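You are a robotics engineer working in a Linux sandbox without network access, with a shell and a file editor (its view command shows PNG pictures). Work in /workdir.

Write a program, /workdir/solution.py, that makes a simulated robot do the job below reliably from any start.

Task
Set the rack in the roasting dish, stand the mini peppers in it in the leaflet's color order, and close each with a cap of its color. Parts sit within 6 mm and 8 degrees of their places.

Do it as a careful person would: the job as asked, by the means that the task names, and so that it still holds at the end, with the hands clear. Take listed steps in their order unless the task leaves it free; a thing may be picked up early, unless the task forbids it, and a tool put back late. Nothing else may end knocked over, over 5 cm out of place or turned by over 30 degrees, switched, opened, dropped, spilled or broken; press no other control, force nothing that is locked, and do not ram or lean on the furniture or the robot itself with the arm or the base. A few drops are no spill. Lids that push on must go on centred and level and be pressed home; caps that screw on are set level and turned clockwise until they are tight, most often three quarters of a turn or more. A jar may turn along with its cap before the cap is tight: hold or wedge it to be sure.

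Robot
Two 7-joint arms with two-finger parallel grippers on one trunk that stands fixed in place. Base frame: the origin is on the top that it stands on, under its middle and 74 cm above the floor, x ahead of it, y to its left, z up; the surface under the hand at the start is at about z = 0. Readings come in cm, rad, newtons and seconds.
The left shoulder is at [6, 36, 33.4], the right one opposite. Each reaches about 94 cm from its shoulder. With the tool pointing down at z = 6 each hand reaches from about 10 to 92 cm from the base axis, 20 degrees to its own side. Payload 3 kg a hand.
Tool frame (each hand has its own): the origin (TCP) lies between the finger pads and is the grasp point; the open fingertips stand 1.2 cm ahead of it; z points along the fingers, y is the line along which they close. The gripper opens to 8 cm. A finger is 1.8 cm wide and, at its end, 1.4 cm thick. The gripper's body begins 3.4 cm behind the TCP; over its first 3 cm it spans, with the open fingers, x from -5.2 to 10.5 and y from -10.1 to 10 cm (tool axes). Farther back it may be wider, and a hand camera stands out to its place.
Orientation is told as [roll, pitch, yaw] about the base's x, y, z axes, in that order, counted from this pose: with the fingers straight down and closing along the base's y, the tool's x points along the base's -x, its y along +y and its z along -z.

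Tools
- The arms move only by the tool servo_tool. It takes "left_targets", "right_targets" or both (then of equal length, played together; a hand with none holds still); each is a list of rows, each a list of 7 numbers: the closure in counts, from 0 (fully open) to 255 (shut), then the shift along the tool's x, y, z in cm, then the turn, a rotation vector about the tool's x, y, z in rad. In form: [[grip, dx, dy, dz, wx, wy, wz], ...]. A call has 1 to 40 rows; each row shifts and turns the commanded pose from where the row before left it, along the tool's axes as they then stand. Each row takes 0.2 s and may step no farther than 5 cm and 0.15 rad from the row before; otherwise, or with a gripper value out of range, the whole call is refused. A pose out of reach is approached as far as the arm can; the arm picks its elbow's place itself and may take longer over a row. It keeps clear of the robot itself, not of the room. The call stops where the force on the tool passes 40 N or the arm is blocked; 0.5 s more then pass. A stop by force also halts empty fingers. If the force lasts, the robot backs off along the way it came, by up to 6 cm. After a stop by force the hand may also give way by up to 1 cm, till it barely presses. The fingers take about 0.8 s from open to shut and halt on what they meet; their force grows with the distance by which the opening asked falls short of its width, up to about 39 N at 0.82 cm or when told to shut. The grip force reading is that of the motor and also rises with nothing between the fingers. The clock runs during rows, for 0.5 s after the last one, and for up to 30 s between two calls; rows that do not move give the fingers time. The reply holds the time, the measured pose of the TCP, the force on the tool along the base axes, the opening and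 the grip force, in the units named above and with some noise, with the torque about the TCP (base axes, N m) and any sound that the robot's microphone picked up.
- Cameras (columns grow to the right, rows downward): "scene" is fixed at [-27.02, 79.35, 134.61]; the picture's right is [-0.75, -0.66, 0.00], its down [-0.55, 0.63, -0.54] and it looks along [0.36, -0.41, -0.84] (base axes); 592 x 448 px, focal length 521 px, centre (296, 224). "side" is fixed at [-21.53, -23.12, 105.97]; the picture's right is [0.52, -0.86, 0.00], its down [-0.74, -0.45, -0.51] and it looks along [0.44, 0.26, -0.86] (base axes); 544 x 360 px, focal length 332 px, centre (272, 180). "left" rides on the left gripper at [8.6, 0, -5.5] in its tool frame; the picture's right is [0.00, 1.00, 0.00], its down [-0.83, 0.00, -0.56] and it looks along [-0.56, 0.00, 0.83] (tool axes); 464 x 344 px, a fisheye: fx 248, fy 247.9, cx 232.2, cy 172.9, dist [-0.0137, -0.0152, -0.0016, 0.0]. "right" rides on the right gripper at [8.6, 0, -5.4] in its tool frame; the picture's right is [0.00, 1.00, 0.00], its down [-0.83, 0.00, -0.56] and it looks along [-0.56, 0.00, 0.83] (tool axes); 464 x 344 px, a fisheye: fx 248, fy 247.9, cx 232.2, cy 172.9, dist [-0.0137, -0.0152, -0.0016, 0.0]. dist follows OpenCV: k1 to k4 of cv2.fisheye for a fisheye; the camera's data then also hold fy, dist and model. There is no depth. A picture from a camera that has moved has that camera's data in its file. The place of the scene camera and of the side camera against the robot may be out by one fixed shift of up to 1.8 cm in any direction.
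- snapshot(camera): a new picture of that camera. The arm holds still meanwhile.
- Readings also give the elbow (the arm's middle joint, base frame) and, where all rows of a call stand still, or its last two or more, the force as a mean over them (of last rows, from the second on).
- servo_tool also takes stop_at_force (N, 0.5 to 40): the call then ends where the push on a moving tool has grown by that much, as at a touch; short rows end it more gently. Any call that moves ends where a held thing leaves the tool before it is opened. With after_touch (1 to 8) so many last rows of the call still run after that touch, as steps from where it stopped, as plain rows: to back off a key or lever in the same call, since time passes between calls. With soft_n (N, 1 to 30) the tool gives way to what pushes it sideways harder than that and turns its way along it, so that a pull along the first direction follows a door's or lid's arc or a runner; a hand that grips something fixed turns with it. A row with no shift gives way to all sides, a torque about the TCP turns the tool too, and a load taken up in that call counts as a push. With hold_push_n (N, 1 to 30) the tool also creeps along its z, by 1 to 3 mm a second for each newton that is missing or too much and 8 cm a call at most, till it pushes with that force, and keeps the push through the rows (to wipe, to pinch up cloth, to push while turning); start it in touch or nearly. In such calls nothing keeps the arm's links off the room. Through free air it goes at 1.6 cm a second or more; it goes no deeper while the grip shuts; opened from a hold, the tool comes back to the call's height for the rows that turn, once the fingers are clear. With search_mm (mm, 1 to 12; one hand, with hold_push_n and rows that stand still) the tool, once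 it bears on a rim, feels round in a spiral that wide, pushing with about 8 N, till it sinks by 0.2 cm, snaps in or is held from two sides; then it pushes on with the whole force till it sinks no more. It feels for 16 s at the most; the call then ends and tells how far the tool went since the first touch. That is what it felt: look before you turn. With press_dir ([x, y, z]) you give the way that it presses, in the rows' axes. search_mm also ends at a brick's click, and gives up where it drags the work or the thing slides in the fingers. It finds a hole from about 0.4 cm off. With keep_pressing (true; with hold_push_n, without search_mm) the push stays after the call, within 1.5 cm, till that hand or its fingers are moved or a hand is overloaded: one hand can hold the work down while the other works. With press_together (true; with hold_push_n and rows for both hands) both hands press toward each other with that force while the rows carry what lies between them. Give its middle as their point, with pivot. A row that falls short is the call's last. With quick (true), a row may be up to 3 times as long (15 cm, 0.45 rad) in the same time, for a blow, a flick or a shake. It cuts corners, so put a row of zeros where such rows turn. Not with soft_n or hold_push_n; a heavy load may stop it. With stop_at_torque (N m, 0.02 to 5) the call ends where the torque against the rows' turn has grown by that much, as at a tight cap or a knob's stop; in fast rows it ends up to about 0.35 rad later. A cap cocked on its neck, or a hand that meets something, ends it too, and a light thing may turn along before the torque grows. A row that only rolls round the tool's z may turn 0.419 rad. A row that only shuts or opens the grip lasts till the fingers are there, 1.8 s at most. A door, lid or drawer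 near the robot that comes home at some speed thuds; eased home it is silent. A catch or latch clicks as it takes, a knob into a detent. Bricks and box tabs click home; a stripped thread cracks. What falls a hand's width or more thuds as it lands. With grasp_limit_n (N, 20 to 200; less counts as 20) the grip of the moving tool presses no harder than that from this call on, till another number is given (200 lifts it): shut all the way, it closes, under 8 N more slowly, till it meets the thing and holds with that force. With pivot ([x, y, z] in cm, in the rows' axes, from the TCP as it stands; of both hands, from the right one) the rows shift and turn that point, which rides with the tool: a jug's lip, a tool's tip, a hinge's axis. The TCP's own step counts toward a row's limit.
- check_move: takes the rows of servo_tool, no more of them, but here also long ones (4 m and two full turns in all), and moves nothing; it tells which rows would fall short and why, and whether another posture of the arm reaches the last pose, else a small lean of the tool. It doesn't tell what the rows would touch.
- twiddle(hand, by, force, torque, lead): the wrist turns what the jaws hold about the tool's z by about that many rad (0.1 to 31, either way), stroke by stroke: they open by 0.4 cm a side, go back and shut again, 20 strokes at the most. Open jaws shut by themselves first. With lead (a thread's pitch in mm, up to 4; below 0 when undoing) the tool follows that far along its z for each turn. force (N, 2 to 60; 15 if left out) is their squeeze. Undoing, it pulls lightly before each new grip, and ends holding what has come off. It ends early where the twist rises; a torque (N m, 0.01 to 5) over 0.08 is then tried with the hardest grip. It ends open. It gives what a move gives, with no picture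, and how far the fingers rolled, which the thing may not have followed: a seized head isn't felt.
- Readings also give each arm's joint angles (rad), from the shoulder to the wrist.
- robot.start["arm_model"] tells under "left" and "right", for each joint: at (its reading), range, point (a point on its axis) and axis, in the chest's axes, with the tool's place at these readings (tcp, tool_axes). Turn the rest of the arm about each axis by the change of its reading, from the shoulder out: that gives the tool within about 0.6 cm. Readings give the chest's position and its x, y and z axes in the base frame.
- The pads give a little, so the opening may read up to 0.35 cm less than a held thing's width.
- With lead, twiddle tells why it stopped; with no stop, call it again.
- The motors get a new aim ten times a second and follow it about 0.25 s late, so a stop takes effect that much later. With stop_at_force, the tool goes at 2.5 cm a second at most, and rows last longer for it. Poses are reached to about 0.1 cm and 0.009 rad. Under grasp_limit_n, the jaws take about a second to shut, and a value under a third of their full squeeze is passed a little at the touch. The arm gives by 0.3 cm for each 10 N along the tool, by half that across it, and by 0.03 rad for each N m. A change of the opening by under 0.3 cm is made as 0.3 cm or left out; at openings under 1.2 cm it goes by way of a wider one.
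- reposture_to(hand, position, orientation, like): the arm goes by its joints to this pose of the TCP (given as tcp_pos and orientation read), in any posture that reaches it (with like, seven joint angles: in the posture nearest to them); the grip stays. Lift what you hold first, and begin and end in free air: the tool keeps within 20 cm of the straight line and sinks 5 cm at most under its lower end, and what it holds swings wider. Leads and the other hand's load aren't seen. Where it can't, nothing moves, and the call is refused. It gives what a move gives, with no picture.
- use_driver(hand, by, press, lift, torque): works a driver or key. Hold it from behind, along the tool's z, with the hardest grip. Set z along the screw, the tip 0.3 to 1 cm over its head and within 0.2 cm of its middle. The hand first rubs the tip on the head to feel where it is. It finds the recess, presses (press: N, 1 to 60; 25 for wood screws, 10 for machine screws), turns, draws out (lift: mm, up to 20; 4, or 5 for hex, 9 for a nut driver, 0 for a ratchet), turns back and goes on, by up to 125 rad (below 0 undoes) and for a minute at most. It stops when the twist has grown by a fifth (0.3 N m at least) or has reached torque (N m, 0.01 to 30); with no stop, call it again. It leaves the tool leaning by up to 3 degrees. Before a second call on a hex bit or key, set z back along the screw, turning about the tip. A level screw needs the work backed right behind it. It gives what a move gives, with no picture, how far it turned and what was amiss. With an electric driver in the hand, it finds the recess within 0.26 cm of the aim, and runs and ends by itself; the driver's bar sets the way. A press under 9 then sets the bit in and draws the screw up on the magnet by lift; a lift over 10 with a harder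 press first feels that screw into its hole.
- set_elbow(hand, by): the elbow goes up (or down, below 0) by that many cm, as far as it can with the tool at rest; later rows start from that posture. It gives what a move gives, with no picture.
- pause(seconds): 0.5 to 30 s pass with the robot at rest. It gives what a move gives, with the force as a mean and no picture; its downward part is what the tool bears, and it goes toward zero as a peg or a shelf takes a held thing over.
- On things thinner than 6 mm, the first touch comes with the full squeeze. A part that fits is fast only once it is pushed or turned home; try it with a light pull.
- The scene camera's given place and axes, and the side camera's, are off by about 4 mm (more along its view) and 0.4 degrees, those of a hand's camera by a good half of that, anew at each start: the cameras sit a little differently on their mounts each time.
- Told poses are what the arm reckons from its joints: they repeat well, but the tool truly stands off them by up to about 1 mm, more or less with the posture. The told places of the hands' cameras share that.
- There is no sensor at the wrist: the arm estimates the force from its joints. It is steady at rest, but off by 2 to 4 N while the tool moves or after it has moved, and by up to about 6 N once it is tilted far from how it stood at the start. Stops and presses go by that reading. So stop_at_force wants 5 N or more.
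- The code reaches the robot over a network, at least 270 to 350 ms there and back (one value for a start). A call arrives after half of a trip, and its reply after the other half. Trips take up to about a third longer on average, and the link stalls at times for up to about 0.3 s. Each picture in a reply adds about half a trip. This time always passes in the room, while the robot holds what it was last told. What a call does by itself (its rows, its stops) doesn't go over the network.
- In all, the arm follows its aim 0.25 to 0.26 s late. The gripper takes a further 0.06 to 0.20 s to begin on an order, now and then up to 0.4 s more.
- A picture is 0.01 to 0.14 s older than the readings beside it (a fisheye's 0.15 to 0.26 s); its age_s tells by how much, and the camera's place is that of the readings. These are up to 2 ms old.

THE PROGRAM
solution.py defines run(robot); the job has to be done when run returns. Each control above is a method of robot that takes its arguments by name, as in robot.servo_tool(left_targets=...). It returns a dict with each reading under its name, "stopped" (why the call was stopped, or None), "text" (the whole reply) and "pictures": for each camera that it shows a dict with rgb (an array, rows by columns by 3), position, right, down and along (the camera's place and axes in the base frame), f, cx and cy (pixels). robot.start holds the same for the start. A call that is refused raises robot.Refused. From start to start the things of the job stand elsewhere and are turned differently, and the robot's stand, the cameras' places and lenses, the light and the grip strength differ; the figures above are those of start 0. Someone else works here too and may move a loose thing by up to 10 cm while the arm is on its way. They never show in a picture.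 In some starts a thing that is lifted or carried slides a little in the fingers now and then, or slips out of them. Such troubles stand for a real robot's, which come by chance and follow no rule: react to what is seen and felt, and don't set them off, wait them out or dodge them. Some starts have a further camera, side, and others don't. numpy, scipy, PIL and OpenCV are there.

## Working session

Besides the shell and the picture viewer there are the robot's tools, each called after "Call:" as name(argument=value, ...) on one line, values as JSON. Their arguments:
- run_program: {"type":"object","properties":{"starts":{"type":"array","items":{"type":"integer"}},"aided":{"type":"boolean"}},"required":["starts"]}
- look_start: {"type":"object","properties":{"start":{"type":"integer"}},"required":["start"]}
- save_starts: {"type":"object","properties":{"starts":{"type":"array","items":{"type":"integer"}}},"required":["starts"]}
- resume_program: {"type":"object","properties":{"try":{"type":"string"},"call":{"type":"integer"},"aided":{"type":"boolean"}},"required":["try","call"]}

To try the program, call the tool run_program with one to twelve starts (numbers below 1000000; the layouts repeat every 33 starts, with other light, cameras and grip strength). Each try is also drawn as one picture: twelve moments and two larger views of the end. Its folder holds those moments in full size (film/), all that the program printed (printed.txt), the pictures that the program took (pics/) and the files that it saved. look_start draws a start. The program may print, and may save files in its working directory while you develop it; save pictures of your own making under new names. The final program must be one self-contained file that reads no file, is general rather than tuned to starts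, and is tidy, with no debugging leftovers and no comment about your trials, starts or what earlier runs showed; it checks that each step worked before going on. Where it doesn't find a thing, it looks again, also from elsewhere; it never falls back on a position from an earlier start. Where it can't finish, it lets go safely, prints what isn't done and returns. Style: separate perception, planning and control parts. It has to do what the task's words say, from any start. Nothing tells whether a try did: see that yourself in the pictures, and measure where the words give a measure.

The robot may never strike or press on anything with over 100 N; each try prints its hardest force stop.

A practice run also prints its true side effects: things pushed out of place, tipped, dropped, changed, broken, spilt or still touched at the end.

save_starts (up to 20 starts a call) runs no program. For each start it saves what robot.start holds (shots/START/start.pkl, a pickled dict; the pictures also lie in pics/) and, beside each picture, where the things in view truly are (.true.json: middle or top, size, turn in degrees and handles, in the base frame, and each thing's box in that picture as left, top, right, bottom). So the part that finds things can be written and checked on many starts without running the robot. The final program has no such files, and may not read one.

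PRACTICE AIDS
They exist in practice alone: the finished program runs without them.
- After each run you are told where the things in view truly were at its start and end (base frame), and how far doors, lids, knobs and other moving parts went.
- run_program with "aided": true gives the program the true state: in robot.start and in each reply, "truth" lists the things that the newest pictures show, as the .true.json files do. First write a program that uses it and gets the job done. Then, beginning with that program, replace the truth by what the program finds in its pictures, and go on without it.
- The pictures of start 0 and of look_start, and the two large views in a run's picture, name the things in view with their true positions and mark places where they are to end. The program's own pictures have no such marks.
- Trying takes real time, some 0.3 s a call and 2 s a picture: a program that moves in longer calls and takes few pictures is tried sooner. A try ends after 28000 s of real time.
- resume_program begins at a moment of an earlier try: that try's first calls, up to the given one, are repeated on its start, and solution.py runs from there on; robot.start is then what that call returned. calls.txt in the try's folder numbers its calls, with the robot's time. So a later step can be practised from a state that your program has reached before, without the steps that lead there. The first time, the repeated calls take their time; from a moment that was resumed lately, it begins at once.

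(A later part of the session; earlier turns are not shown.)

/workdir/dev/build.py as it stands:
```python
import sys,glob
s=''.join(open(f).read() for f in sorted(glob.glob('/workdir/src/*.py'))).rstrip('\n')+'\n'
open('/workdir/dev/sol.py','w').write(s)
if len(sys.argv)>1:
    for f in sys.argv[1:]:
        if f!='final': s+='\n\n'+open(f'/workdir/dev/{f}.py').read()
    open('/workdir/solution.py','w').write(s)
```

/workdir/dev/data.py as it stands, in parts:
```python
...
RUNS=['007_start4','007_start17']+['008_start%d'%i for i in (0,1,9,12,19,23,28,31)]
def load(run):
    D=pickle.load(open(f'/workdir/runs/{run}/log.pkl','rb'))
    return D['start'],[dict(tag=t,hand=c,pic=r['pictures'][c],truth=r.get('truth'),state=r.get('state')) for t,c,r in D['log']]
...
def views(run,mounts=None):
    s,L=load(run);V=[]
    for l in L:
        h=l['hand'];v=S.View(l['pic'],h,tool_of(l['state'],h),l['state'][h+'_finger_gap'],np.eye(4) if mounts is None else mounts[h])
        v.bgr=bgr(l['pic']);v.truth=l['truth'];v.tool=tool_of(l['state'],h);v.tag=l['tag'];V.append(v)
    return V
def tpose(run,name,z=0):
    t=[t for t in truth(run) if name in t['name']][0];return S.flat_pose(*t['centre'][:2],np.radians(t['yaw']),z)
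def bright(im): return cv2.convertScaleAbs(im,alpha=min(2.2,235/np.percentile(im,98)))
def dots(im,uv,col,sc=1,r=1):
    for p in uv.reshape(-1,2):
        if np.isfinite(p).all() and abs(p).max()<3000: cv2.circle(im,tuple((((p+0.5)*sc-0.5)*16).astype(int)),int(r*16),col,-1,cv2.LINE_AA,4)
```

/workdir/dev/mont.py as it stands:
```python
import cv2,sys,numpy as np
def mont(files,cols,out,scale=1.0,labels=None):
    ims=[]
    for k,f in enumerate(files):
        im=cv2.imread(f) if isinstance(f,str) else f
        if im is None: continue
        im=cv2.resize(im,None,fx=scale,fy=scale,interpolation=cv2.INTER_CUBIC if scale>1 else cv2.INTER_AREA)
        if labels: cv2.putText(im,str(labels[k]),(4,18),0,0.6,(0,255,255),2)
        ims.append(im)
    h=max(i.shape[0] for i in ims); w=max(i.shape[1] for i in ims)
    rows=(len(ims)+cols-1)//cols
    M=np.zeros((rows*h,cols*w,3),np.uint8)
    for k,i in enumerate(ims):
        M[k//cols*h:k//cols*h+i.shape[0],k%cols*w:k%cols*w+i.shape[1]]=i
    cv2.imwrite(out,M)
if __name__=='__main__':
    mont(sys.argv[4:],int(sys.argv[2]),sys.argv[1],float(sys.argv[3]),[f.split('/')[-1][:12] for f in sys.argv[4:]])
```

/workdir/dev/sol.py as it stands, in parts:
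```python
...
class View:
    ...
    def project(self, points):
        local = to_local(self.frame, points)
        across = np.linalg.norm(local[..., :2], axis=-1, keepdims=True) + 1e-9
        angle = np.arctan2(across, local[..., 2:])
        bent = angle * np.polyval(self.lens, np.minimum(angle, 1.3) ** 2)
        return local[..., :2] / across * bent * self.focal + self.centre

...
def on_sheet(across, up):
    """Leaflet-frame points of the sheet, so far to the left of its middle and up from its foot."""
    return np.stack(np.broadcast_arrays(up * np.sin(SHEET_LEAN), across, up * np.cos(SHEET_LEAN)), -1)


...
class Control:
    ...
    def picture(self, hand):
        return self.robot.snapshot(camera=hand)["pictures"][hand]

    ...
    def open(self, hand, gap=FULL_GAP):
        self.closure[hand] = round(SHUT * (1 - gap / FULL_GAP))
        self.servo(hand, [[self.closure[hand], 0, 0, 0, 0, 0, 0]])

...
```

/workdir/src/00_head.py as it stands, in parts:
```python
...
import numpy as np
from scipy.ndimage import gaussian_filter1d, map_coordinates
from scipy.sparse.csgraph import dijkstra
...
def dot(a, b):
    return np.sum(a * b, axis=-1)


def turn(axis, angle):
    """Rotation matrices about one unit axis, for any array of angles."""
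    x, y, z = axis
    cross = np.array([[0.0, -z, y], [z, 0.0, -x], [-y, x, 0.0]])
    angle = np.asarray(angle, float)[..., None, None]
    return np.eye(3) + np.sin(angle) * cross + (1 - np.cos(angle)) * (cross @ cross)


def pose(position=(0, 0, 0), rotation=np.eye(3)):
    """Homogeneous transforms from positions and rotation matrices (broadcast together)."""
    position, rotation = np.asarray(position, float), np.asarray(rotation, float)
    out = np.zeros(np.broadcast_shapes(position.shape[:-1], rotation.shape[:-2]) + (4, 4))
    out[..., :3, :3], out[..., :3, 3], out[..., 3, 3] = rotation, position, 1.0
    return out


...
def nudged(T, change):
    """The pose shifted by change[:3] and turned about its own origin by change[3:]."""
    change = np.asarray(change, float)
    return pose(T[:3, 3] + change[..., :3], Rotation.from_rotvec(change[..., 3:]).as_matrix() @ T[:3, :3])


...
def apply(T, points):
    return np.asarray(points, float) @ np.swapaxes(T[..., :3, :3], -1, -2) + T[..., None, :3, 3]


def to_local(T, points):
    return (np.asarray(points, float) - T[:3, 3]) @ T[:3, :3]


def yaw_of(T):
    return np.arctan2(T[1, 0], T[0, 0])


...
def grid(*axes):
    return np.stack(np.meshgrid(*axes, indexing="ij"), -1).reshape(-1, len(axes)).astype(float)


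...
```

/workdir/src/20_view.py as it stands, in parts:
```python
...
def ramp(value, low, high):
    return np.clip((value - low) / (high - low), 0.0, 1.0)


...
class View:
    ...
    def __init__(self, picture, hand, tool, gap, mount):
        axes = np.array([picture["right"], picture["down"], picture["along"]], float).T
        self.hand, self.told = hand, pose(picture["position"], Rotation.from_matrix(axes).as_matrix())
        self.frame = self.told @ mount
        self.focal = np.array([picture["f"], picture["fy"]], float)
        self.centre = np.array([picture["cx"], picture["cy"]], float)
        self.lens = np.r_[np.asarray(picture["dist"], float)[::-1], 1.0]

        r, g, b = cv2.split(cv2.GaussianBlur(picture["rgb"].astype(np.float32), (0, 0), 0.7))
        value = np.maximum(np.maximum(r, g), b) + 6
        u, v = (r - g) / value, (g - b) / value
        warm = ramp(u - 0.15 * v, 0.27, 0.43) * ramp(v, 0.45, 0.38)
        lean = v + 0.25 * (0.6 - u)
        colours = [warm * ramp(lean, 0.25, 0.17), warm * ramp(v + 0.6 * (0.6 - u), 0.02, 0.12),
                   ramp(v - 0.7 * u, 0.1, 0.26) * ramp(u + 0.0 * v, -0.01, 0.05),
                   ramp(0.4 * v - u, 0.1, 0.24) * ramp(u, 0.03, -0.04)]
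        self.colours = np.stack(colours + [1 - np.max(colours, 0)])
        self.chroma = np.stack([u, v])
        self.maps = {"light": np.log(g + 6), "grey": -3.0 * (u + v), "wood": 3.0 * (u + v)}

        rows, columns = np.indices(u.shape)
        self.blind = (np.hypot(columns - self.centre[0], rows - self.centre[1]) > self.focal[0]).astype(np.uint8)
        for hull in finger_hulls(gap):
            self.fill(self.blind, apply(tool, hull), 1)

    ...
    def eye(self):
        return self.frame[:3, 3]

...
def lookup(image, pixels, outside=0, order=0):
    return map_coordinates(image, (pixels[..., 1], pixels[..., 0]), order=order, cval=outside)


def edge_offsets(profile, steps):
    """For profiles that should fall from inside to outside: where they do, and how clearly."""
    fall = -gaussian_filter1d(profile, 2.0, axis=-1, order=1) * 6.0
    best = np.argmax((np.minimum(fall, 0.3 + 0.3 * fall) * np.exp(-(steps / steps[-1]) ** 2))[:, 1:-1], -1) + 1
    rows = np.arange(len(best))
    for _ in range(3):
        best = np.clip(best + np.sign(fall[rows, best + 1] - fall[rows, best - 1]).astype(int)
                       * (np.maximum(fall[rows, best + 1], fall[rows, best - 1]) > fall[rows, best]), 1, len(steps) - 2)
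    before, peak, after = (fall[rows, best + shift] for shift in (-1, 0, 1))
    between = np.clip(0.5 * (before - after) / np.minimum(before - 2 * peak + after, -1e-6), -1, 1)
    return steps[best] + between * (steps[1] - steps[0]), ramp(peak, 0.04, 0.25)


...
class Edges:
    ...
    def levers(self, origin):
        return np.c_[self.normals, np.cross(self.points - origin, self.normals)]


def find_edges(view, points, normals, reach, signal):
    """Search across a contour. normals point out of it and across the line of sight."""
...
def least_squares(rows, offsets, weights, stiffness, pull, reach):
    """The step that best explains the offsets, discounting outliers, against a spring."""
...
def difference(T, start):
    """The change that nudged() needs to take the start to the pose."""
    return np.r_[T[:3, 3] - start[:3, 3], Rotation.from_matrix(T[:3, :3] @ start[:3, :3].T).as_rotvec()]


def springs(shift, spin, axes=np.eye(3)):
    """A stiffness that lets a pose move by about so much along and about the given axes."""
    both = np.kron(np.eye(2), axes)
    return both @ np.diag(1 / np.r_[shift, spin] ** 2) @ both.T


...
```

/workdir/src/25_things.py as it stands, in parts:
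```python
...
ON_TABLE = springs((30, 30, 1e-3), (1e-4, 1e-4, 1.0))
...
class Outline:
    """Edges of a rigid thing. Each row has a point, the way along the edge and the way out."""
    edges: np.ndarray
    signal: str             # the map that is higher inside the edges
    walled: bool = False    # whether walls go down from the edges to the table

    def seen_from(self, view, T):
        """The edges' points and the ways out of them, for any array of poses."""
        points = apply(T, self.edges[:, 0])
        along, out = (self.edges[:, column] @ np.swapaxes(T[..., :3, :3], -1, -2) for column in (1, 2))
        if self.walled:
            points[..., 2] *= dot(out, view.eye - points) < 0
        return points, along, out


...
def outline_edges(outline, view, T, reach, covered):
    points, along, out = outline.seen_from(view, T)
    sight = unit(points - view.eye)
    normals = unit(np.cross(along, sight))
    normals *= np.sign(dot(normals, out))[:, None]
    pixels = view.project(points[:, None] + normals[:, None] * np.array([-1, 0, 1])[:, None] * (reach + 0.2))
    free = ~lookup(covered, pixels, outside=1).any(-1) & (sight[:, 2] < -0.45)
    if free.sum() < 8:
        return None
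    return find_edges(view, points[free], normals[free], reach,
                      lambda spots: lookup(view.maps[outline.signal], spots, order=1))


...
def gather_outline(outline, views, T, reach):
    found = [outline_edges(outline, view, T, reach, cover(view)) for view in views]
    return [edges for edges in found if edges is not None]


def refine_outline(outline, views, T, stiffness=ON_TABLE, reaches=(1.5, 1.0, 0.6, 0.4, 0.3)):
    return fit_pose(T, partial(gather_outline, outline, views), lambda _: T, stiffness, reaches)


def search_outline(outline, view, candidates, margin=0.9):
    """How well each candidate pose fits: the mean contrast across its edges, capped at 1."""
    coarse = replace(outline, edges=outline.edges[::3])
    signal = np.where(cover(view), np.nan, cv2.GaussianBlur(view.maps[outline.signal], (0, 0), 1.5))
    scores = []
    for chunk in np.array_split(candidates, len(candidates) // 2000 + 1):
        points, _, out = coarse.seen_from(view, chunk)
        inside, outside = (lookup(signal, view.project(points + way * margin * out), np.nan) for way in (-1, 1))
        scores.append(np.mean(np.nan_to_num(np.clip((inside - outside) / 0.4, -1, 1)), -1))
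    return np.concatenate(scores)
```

View /workdir/view/a.png

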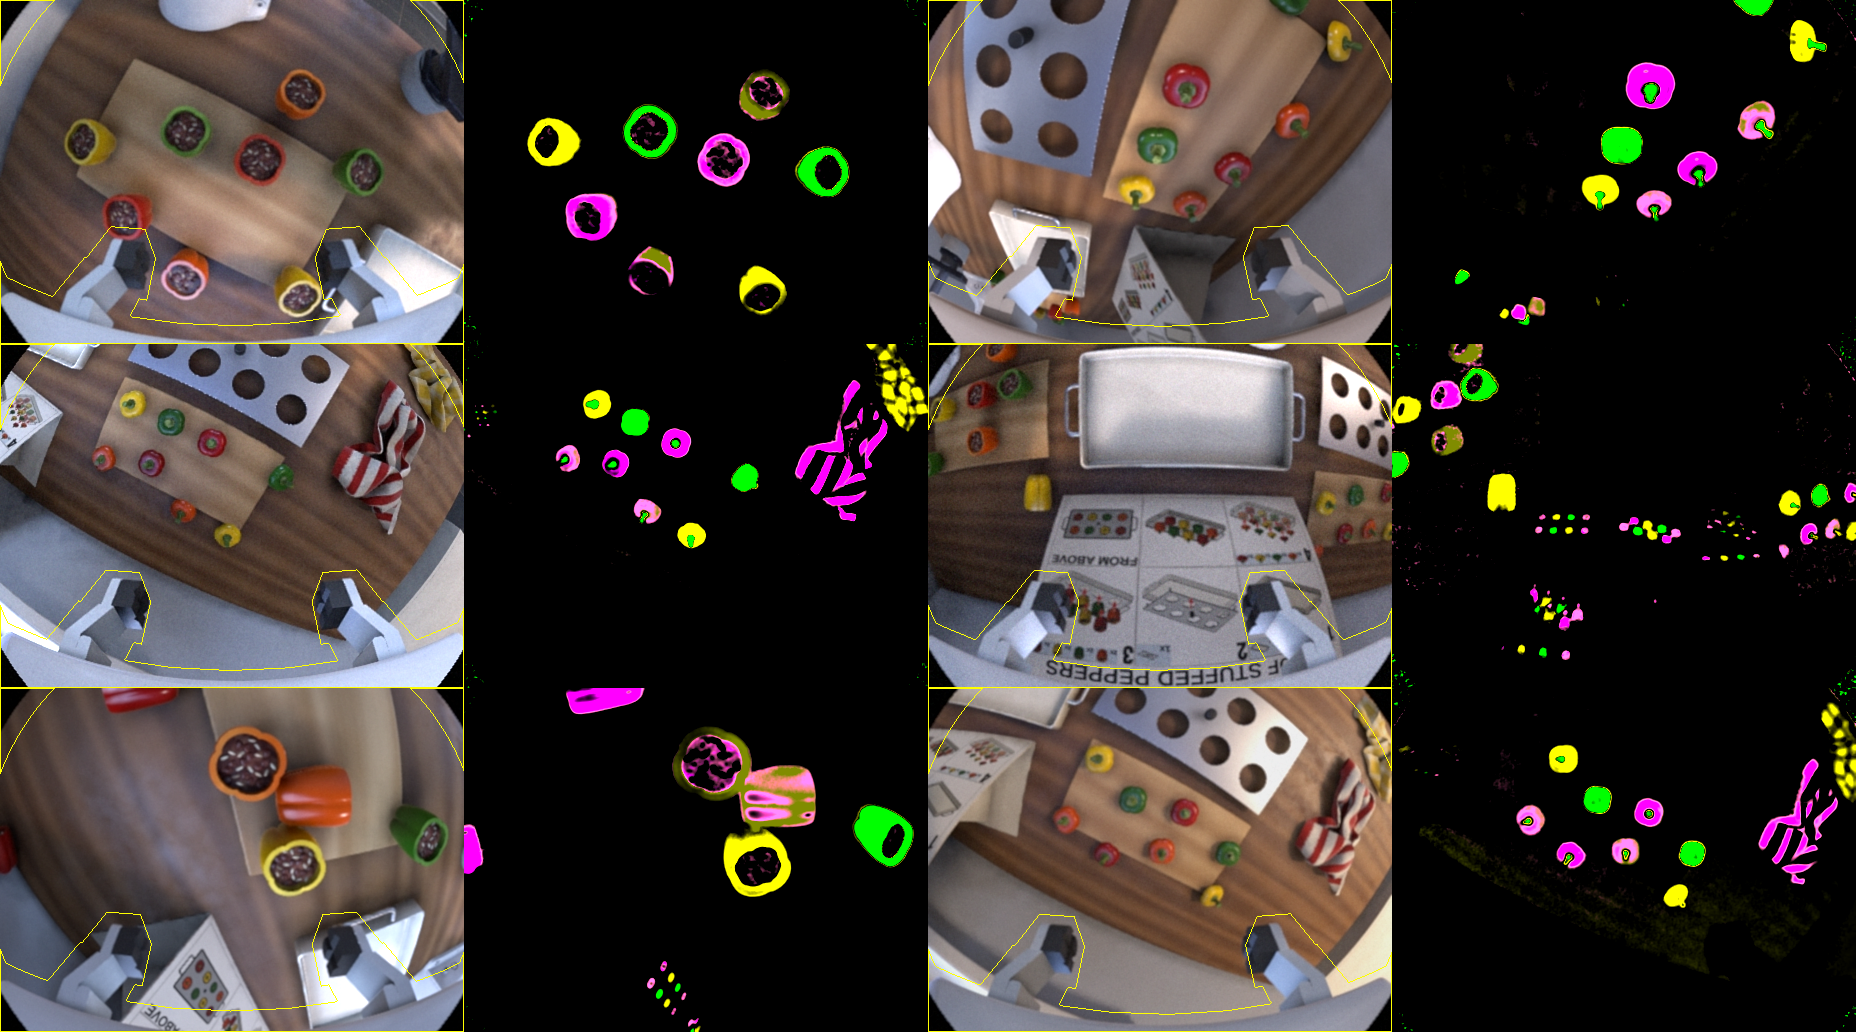

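```bash
cd /workdir && python3 - <<'EOF'
import re
s=open('src/20_view.py').read()
old=s[s.index("        warm = ramp(u - 0.15 * v"):s.index("        self.colours = np.stack")]
new='''        redness = u - 0.15 * v
        wood = max(np.percentile(redness[redness < 0.4], 95), 0.25)
        warm = ramp(redness, wood + 0.03, 0.45) * ramp(v, 0.45, 0.38)
        warm *= ramp(value / cv2.dilate(value * warm + 1, np.ones((11, 11))), 0.4, 0.55)
        colours = [warm * ramp(v + 0.25 * (0.6 - u), 0.25, 0.17), warm * ramp(v + 0.6 * (0.6 - u), 0.02, 0.12),
                   ramp(v - 0.7 * u, 0.12, 0.28) * ramp(u, -0.01, 0.05),
                   ramp(0.4 * v - u, 0.1, 0.24) * ramp(u, 0.03, -0.04)]
'''
open('src/20_view.py','w').write(s.replace(old,new))
EOF
cat >> src/25_things.py <<'EOF'
def calibrate(views, things):
    """Find how one camera sits on its mount, from views of things with (outline, pose) on the table."""
    poses, mount = [T for _, T in things], np.eye(4)
    stiffness = block_diag(springs((0.3, 0.3, 0.3), (0.005, 0.005, 0.005)), *[ON_TABLE] * len(things))
    for reach in (1.0, 0.7, 0.5, 0.4, 0.3, 0.3):
        rows, found = [], []
        for slot, ((outline, _), T) in enumerate(zip(things, poses), 1):
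            for edges in gather_outline(outline, views, T, reach):
                block = np.zeros((len(edges.points), len(things) + 1, 6))
                block[:, 0] = -edges.levers(edges.view.eye) @ np.kron(np.eye(2), edges.view.told[:3, :3])
                block[:, slot] = edges.levers(T[:3, 3])
                rows.append(block.reshape(len(block), -1))
                found.append(edges)
        pull = np.r_[difference(np.eye(4), mount), np.zeros(6 * len(things))]
        step = least_squares(np.vstack(rows), np.concatenate([e.offsets for e in found]),
                             np.concatenate([e.weights for e in found]), stiffness, pull, reach).reshape(-1, 6)
        mount, poses = nudged(mount, step[0]), [nudged(T, change) for T, change in zip(poses, step[1:])]
        for view in views:
            view.frame = view.told @ mount
    return mount, poses


EOF
sed -i 's/^from scipy.ndimage import/from scipy.linalg import block_diag\nfrom scipy.ndimage import/' src/00_head.py
python3 dev/build.py && cat > /tmp/p.py <<'EOF'
import sys;sys.path.insert(0,'/workdir/dev')
from data import *
np.set_printoptions(precision=2,suppress=True,linewidth=200)
M={}
for r in RUNS:
    V=[v for v in views(r) if v.hand=='left'];D=tpose(r,'dish');R=tpose(r,'rack')
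    m,(d,k)=S.calibrate(V,[(S.DISH,D),(S.RACK,R)])
    dm=S.difference(m,np.eye(4))
    res={}
    for o,T,n in ((S.DISH,d,'d'),(S.RACK,k,'r')):
        for e in S.gather_outline(o,V,T,0.3):
            p=S.to_local(T,e.points);hx,hy=(S.DISH_HALF if n=='d' else S.RACK_HALF)
            g=np.where(abs(abs(p[:,0])-hx)<0.01,0,np.where(abs(abs(p[:,1])-hy)<0.01,1,2))+3*(p[:,2]<0.1)
            for j in set(g): res.setdefault(n+str(j),[]).extend(e.offsets[(g==j)&(e.weights>0)])
    print(r[4:],dm[:3],np.degrees(dm[3:]),'|',S.difference(d,D)[[0,1,5]]*(1,1,57),S.difference(k,R)[[0,1,5]]*(1,1,57),' '.join('%s %.2f/%.2f'%(g,np.median(x),np.median(abs(x-np.median(x)))) for g,x in sorted(res.items())))
    M[r]=m
pickle.dump(M,open('/tmp/mounts.pkl','wb'))
EOF
python3 /tmp/p.py
```

```text
start4 [0.16 0.03 0.18] [-0.32  0.06 -0.04] | [ 0.09 -0.21 -0.33] [ 0.22 -0.14 -0.04] d0 -0.04/0.04 d1 0.03/0.06 d3 -0.02/0.08 r0 0.09/0.05 r1 0.12/0.09 r2 0.22/0.10
start17 [-0.24 -0.03  0.32] [-0.22  0.02  0.1 ] | [-0.11 -0.1   0.13] [ 0.09 -0.04 -0.06] d0 -0.02/0.03 d1 0.02/0.03 d3 -0.18/0.07 d4 -0.02/0.02 r0 0.09/0.05 r1 0.03/0.06 r2 0.22/0.10
start0 [ 0.06 -0.07  0.25] [-0.07  0.27 -0.01] | [-0.16 -0.07  0.12] [ 0.06  0.   -0.09] d0 0.01/0.02 d1 0.02/0.04 d3 -0.12/0.08 r0 0.05/0.04 r1 0.09/0.06 r2 0.17/0.07
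start1 [-0.07 -0.17  0.2 ] [-0.11  0.34  0.27] | [-0.12 -0.17 -0.47] [ 0.13 -0.11  0.07] d0 -0.03/0.03 d1 0.05/0.05 d3 -0.10/0.13 r0 0.08/0.06 r1 0.11/0.10 r2 0.28/0.12
start9 [-0.06 -0.25 -0.24] [-0.23  0.19 -0.06] | [ 0.05 -0.24 -0.56] [ 0.24 -0.2  -0.13] d0 -0.01/0.02 d1 0.03/0.04 d3 -0.05/0.10 r0 0.02/0.05 r1 0.11/0.07 r2 0.24/0.11
start12 [-0.2  -0.27  0.18] [-0.12 -0.06  0.37] | [-0.06 -0.08 -0.28] [ 0.13  0.02 -0.35] d0 -0.02/0.02 d1 0.02/0.04 d3 -0.09/0.10 r0 0.06/0.06 r1 0.11/0.08 r2 0.22/0.10
start19 [ 0.02 -0.19 -0.25] [-0.24 -0.14 -0.04] | [-0.05  0.14  0.42] [0.08 0.1  0.29] d0 -0.05/0.03 d1 0.01/0.04 d3 -0.04/0.25 r0 0.03/0.06 r1 0.13/0.07 r2 0.23/0.11
start23 [-0.03  0.01 -0.35] [-0.09  0.2   0.07] | [-0.03 -0.07  0.16] [0.04 0.02 0.06] d0 -0.04/0.02 d1 0.02/0.03 d3 -0.15/0.12 d4 -0.02/0.01 r0 0.07/0.04 r1 0.10/0.07 r2 0.20/0.09
start28 [ 0.07 -0.04  0.36] [0.03 0.27 0.25] | [-0.01 -0.01 -0.14] [ 0.26 -0.08  0.05] d0 -0.04/0.03 d1 0.03/0.05 d3 -0.13/0.10 d4 -0.15/0.05 r0 0.10/0.07 r1 0.06/0.07 r2 0.24/0.11
start31 [-0.21 -0.06  0.43] [-0.11 -0.02 -0.18] | [-0.07 -0.17 -0.35] [ 0.03 -0.14  0.24] d0 -0.02/0.01 d1 0.04/0.03 d3 -0.27/0.13 d4 -0.00/0.06 r0 0.04/0.05 r1 0.11/0.06 r2 0.19/0.11
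```

```bash
cd /workdir && python3 - <<'EOF'
s=open('src/20_view.py').read()
s=s.replace('''        r, g, b = cv2.split(cv2.GaussianBlur(picture["rgb"].astype(np.float32), (0, 0), 0.7))
''','''        self.rgb = r, g, b = cv2.split(cv2.GaussianBlur(picture["rgb"].astype(np.float32), (0, 0), 0.7))
''')
s=s.replace('''def edge_offsets(profile, steps):
    """For profiles that should fall from inside to outside: where they do, and how clearly."""
    fall = -gaussian_filter1d(profile, 2.0, axis=-1, order=1) * 6.0
''','''def falls(image, spots):
    """By how much the image falls at each spot of some search lines."""
    return -8.0 * gaussian_filter1d(lookup(image, spots, order=1), 1.6, axis=-1, order=1, mode="nearest")


def edge_offsets(fall, steps):
    """For each search line: where its nearest strong fall is, and how clear that is."""
''')
open('src/20_view.py','w').write(s)
s=open('src/25_things.py').read()
s=s.replace('''    return find_edges(view, points[free], normals[free], reach,
                      lambda spots: lookup(view.maps[outline.signal], spots, order=1))
''','''
    def contrast(spots):
        change = np.linalg.norm([falls(channel, spots) for channel in view.rgb], axis=0)
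        level = lookup(view.rgb[1], spots).mean(-1, keepdims=True) + 10
        if outline.signal is None:
            return change / level
        return change / level * ramp(gaussian_filter1d(falls(view.maps[outline.signal], spots), 3.0), -0.02, 0.06)

    return find_edges(view, points[free], normals[free], reach, contrast)
''')
open('src/25_things.py','w').write(s)
EOF
python3 dev/build.py && python3 /tmp/p.py
```

```text
start4 [ 0.19  0.12 -0.02] [-0.3   0.14 -0.07] | [ 0.14 -0.14 -0.31] [ 0.12 -0.04 -0.08] d0 0.02/0.05 d1 0.02/0.04 d3 -0.15/0.09 r0 0.05/0.04 r1 0.02/0.03 r2 0.02/0.03
start17 [-0.16 -0.02  0.13] [-0.39  0.    0.11] | [-0.04 -0.01  0.16] [-0.05  0.02 -0.02] d0 0.02/0.02 d1 0.02/0.02 d3 -0.33/0.11 d4 -0.08/0.02 r0 0.04/0.02 r1 0.03/0.02 r2 0.02/0.02
start0 [0.16 0.03 0.13] [ 0.    0.19 -0.04] | [-0.14 -0.01  0.15] [-0.05  0.04 -0.04] d0 0.02/0.02 d1 0.01/0.02 d3 -0.28/0.08 r0 0.02/0.02 r1 0.02/0.01 r2 0.01/0.02
start1 [ 0.05 -0.06 -0.03] [-0.08  0.24  0.22] | [-0.06 -0.12 -0.44] [-0.   -0.09  0.01] d0 0.03/0.03 d1 0.03/0.03 d3 -0.25/0.19 r0 0.04/0.02 r1 0.04/0.02 r2 0.04/0.03
start9 [-0.04 -0.1  -0.47] [-0.12  0.28 -0.09] | [ 0.09 -0.14 -0.5 ] [ 0.12 -0.12 -0.07] d0 0.03/0.02 d1 0.02/0.02 d3 -0.28/0.12 r0 0.03/0.03 r1 0.03/0.02 r2 0.04/0.03
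start12 [-0.1  -0.17 -0.  ] [-0.07 -0.15  0.33] | [-0.03 -0.06 -0.24] [ 0.02  0.04 -0.36] d0 0.03/0.02 d1 0.01/0.02 d3 -0.22/0.10 r0 0.03/0.03 r1 0.03/0.02 r2 0.02/0.03
start19 [ 0.06 -0.04 -0.44] [-0.07 -0.13 -0.07] | [-0.04  0.14  0.42] [-0.05  0.11  0.29] d0 0.00/0.02 d1 -0.00/0.03 d3 -0.23/0.23 r0 0.01/0.03 r1 0.03/0.02 r2 -0.00/0.03
start23 [ 0.05  0.08 -0.52] [-0.09  0.16  0.05] | [-0.   -0.02  0.19] [-0.04  0.07  0.15] d0 0.01/0.02 d1 -0.00/0.02 d3 -0.28/0.14 d4 -0.05/0.02 r0 0.02/0.03 r1 0.03/0.02 r2 0.01/0.02
start28 [ 0.22 -0.02  0.12] [-0.12  0.15  0.22] | [ 0.04  0.06 -0.09] [0.15 0.02 0.07] d0 0.02/0.03 d1 0.02/0.02 d3 -0.29/0.11 d4 -0.26/0.08 r0 0.03/0.03 r1 0.03/0.03 r2 0.03/0.03
start31 [-0.17 -0.02  0.25] [-0.12 -0.02 -0.17] | [-0.06 -0.11 -0.35] [-0.04 -0.16  0.33] d0 0.01/0.02 d1 0.02/0.02 d3 -0.40/0.13 d4 -0.07/0.07 r0 0.02/0.03 r1 0.02/0.02 r2 0.03/0.03
```

```bash
cd /workdir && python3 - <<'EOF'
s=open('src/25_things.py').read()
s=s.replace('''    walled: bool = False    # whether walls go down from the edges to the table

    def seen_from(self, view, T):
        """The edges' points and the ways out of them, for any array of poses."""
        points = apply(T, self.edges[:, 0])
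        along, out = (self.edges[:, column] @ np.swapaxes(T[..., :3, :3], -1, -2) for column in (1, 2))
        if self.walled:
            points[..., 2] *= dot(out, view.eye - points) < 0
        return points, along, out
''','''    walled: bool = False    # whether walls go down from the edges and blur those that face the camera

    def at(self, T):
        """The edges' points and the ways along and out of them, for any array of poses."""
        along, out = (self.edges[:, column] @ np.swapaxes(T[..., :3, :3], -1, -2) for column in (1, 2))
        return apply(T, self.edges[:, 0]), along, out
''')
s=s.replace("outline.seen_from(view, T)","outline.at(T)").replace("coarse.seen_from(view, chunk)","coarse.at(chunk)")
s=s.replace('''    if free.sum() < 8:''','''    if outline.walled:
        free &= dot(out, sight) * points[:, 2] > -0.15
    if free.sum() < 8:''')
open('src/25_things.py','w').write(s)
EOF
python3 dev/build.py && cat > /tmp/q.py <<'EOF'
import sys,time;sys.path.insert(0,'/workdir/dev')
from data import *
np.set_printoptions(precision=2,suppress=True,linewidth=200)
M=pickle.load(open('/tmp/mounts.pkl','rb'))
def cands(xs,ys,yaws):
    g=S.grid(xs,ys,np.radians(yaws));return S.pose(np.c_[g[:,:2],0*g[:,0]],S.turn(S.UP,g[:,2]))
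def best(o,v,C):
    s=S.search_outline(o,v,C);return C[np.argmax(s)],s.max()
def groups(o,V,T,reach=1.0):
    res={}
    for e in S.gather_outline(o,V,T,reach):
        p=S.to_local(T,e.points);i=np.argmin(np.linalg.norm(p[:,None]-o.edges[:,0],axis=-1),1);g=[tuple(np.round(x).astype(int).tolist()) for x in o.edges[i,2]]
        for k,off,w in zip(g,e.offsets,e.weights):
            if w>0: res.setdefault(k,[]).append(off)
    return ' '.join('%s %.2f'%(g,np.median(x)) for g,x in sorted(res.items()))
ims=[]
for r in RUNS:
    V=views(r,dict(left=M[r],right=np.eye(4)));t=time.time()
    out=[]
    b1,s1=best(S.BOARD,V[0],cands(np.arange(18,36,1),np.arange(-40,-10,1),np.arange(-100,-79,4)))
    b2,s2=best(S.BOARD,V[2],cands(np.arange(40,56,1),np.arange(45,75,1),np.arange(-100,-79,4)))
    lf,s3=best(S.SHEET,V[1],cands(np.arange(38,56,1),np.arange(0,40,1),np.arange(-10,11,4)))
    w,s4=best(S.WALLS,V[0],cands(np.arange(55,90,1),np.arange(-80,-40,1),[0]))
    b1=S.refine_outline(S.BOARD,[V[i] for i in (0,10,12)],b1);b2=S.refine_outline(S.BOARD,[V[i] for i in (2,3,9)],b2)
    lf=S.refine_outline(S.SHEET,[V[i] for i in (1,8)],lf);w=S.refine_outline(S.WALLS,[V[0]],w)
    f=lambda T:np.array([T[0,3],T[1,3],np.degrees(S.yaw_of(T))])
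    print(r[4:],np.array([s1,s2,s3,s4]),f(b1),f(b2),f(lf),f(w),'%.1fs'%(time.time()-t))
    if r in RUNS[:4]: print('    ',groups(S.BOARD,[V[i] for i in (0,10,12)],b1),'\n    ',groups(S.BOARD,[V[i] for i in (2,3,9)],b2),'\n    ',groups(S.SHEET,[V[1]],lf),'|',groups(S.SHEET,[V[8]],lf))
    if r in (RUNS[1],RUNS[8]):
        for k in (0,1,2,5,8,13):
            im=bright(V[k].bgr)
            for o,T in ((S.BOARD,b1),(S.BOARD,b2),(S.SHEET,lf),(S.WALLS,w)): dots(im,V[k].project(o.at(T)[0]),(0,255,255))
            ims.append(im)
mont(ims,4,'/workdir/view/a.png',1)
EOF
python3 /tmp/q.py
```

```text
start4 [0.75 0.75 0.35 0.77] [ 28.27 -18.74 -90.17] [ 48.78  63.06 -90.1 ] [44.4  15.04  7.7 ] [ 73.   -53.5   -0.02] 0.1s
     (-1, 0, 0) 1.47 (0, -1, 0) 0.01 (0, 1, 0) 0.85 (1, 0, 0) 0.05 
     (-1, 0, 0) 0.64 (0, -1, 0) 0.01 (0, 1, 0) -1.08 (1, 0, 0) 0.00 
     (0, -1, 0) 0.07 (0, 0, -1) 0.12 (0, 1, 0) -1.15 | (0, -1, 0) -0.01 (0, 0, -1) -0.02
start17 [0.53 0.81 0.87 0.73] [ 24.76 -25.5  -98.54] [ 43.41  58.15 -90.05] [44.54 14.6  -4.98] [ 67.93 -57.74  -0.01] 0.1s
     (-1, 0, 0) 0.93 (0, -1, 0) 0.01 (0, 1, 0) 0.87 (1, 0, 0) -0.01 
     (-1, 0, 0) 0.66 (0, -1, 0) -0.00 (0, 1, 0) -1.08 (1, 0, 0) 0.00 
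     (0, -1, 0) -0.05 (0, 0, -1) 0.06 (0, 1, 0) -0.05 | (0, -1, 0) 0.00 (0, 0, -1) -0.02 (0, 1, 0) -0.04
start0 [0.5  0.68 0.61 0.77] [ 28.45 -24.   -89.58] [ 48.41  58.14 -90.01] [44.31  8.21 -3.61] [ 73.2  -58.8   -0.22] 0.1s
     (-1, 0, 0) 1.20 (0, -1, 0) 0.02 (0, 1, 0) 0.84 (1, 0, 0) 0.02 
     (-1, 0, 0) 0.68 (0, -1, 0) -0.00 (0, 1, 0) -1.03 (1, 0, 0) 0.00 
     (0, -1, 0) -0.17 (0, 0, -1) 0.02 (0, 1, 0) -0.01 | (0, -1, 0) -0.17 (0, 0, -1) -0.03 (0, 1, 0) -0.14
start1 [0.64 0.65 0.79 0.77] [ 28.76 -23.45 -91.09] [ 48.49  58.05 -89.97] [49.16 13.78 -9.84] [ 73.56 -58.61  -0.35] 0.1s
     (-1, 0, 0) 1.27 (0, -1, 0) 0.00 (0, 1, 0) 0.99 (1, 0, 0) -0.01 
     (-1, 0, 0) 0.68 (0, -1, 0) 0.00 (0, 1, 0) -1.02 (1, 0, 0) 0.01 
     (0, -1, 0) 0.03 (0, 0, -1) 0.04 (0, 1, 0) 0.11 | (0, -1, 0) 0.04 (0, 0, -1) -0.02 (0, 1, 0) -0.06
start9 [0.67 0.68 0.54 0.73] [ 29.   -23.63 -90.2 ] [ 48.63  58.02 -90.09] [48.43 11.38  9.38] [ 73.12 -58.41  -0.46] 0.1s
start12 [0.65 0.78 0.91 0.77] [ 28.35 -23.39 -88.37] [ 49.51  57.16 -91.54] [48.6  12.79  5.28] [ 72.7  -57.81  -0.39] 0.1s
start19 [0.71 0.66 0.93 0.73] [ 28.61 -31.57 -89.98] [ 48.18  50.4  -90.7 ] [47.08  2.22 -9.97] [ 73.2  -68.22  -0.13] 0.1s
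start23 [0.69 0.77 0.79 0.77] [ 28.96 -23.61 -88.13] [ 47.87  58.34 -87.25] [48.29 14.77  5.04] [ 73.16 -58.22  -0.23] 0.1s
start28 [0.65 0.73 0.69 0.8 ] [ 24.46 -18.55 -90.26] [ 43.66  63.12 -90.19] [40.39 22.28 -0.42] [ 67.85 -52.96  -0.17] 0.1s
start31 [0.72 0.81 0.59 0.77] [ 28.69 -23.41 -89.86] [ 48.47  57.99 -90.02] [49.41 15.9   7.02] [ 72.99 -57.76  -0.  ] 0.1s
```

View /workdir/view/a.png

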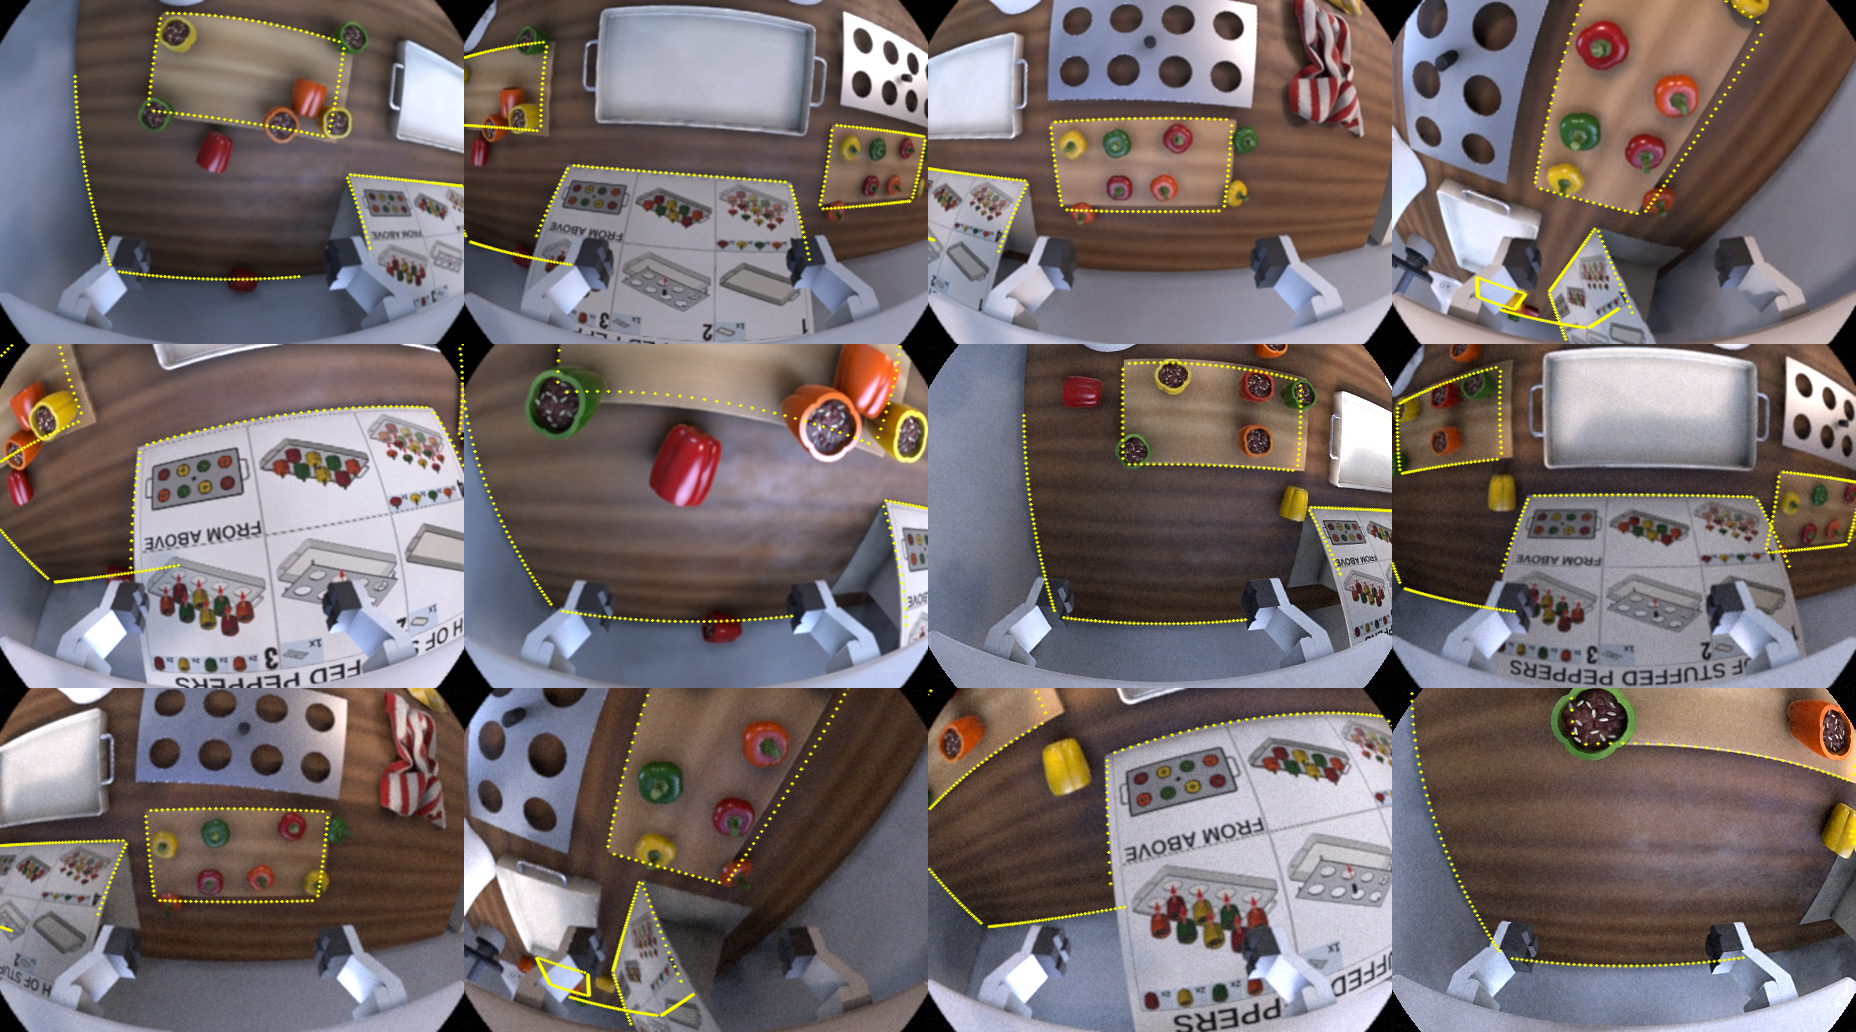

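```bash
cd /workdir && cat > /tmp/r.py <<'EOF'
exec(open('/tmp/q.py').read().split('ims=[]')[0])
ims=[]
for r in (RUNS[1],RUNS[8]):
    V=views(r,dict(left=M[r],right=np.eye(4)))
    lf,s3=best(S.SHEET,V[1],cands(np.arange(38,56,1),np.arange(0,40,1),np.arange(-10,11,4)));lf=S.refine_outline(S.SHEET,[V[i] for i in (1,8)],lf)
    for k in (8,1):
        A,U=np.meshgrid(np.arange(-4,-22,-0.04),np.arange(10,-1,-0.04));uv=V[k].project(S.apply(lf,S.on_sheet(A,U).reshape(-1,3))).reshape(*A.shape,2).astype(np.float32)
        im=bright(cv2.remap(V[k].bgr,uv[...,0],uv[...,1],cv2.INTER_CUBIC))
        m=cv2.remap(1-V[k].colours[4],uv[...,0],uv[...,1],cv2.INTER_LINEAR)
        n,l,st,ce=cv2.connectedComponentsWithStats((m>0.5).astype(np.uint8))
        print([(round(-4-0.04*c[0],2),round(10-0.04*c[1],2),round(np.sqrt(a/np.pi)*0.04,2)) for c,a in zip(ce[1:].tolist(),st[1:,4].tolist())].__repr__().replace('np.float64',''))
        ims.append(im)
mont(ims,4,'/workdir/view/a.png')
EOF
python3 /tmp/r.py
```

```text
[(-17.07, 8.23, (0.67)), (-9.82, 8.23, (0.64)), (-12.24, 8.23, (0.67)), (-14.64, 8.23, (0.68)), (-4.35, 7.4, (0.6)), (-9.87, 5.48, (0.68)), (-12.3, 5.5, (0.69)), (-14.73, 5.5, (0.67)), (-17.18, 5.49, (0.63))]
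[(-9.75, 8.23, (0.57)), (-12.16, 8.2, (0.57)), (-14.62, 8.18, (0.61)), (-17.04, 8.18, (0.55)), (-4.28, 7.38, (0.52)), (-12.29, 5.43, (0.61)), (-9.84, 5.44, (0.55)), (-14.72, 5.43, (0.56)), (-17.16, 5.42, (0.52))]
[(-9.96, 8.33, (0.64)), (-12.35, 8.33, (0.68)), (-14.76, 8.32, (0.69)), (-17.13, 8.3, (0.67)), (-4.41, 7.5, (0.64)), (-9.91, 5.55, (0.68)), (-12.35, 5.53, (0.69)), (-14.76, 5.55, (0.7)), (-17.2, 5.53, (0.65))]
[(-9.88, 8.26, (0.55)), (-12.25, 8.2, (0.59)), (-14.68, 8.24, (0.63)), (-17.07, 8.16, (0.57)), (-4.31, 7.44, (0.56)), (-12.33, 5.41, (0.61)), (-9.91, 5.43, (0.52)), (-14.74, 5.37, (0.6)), (-17.12, 5.4, (0.43))]
```

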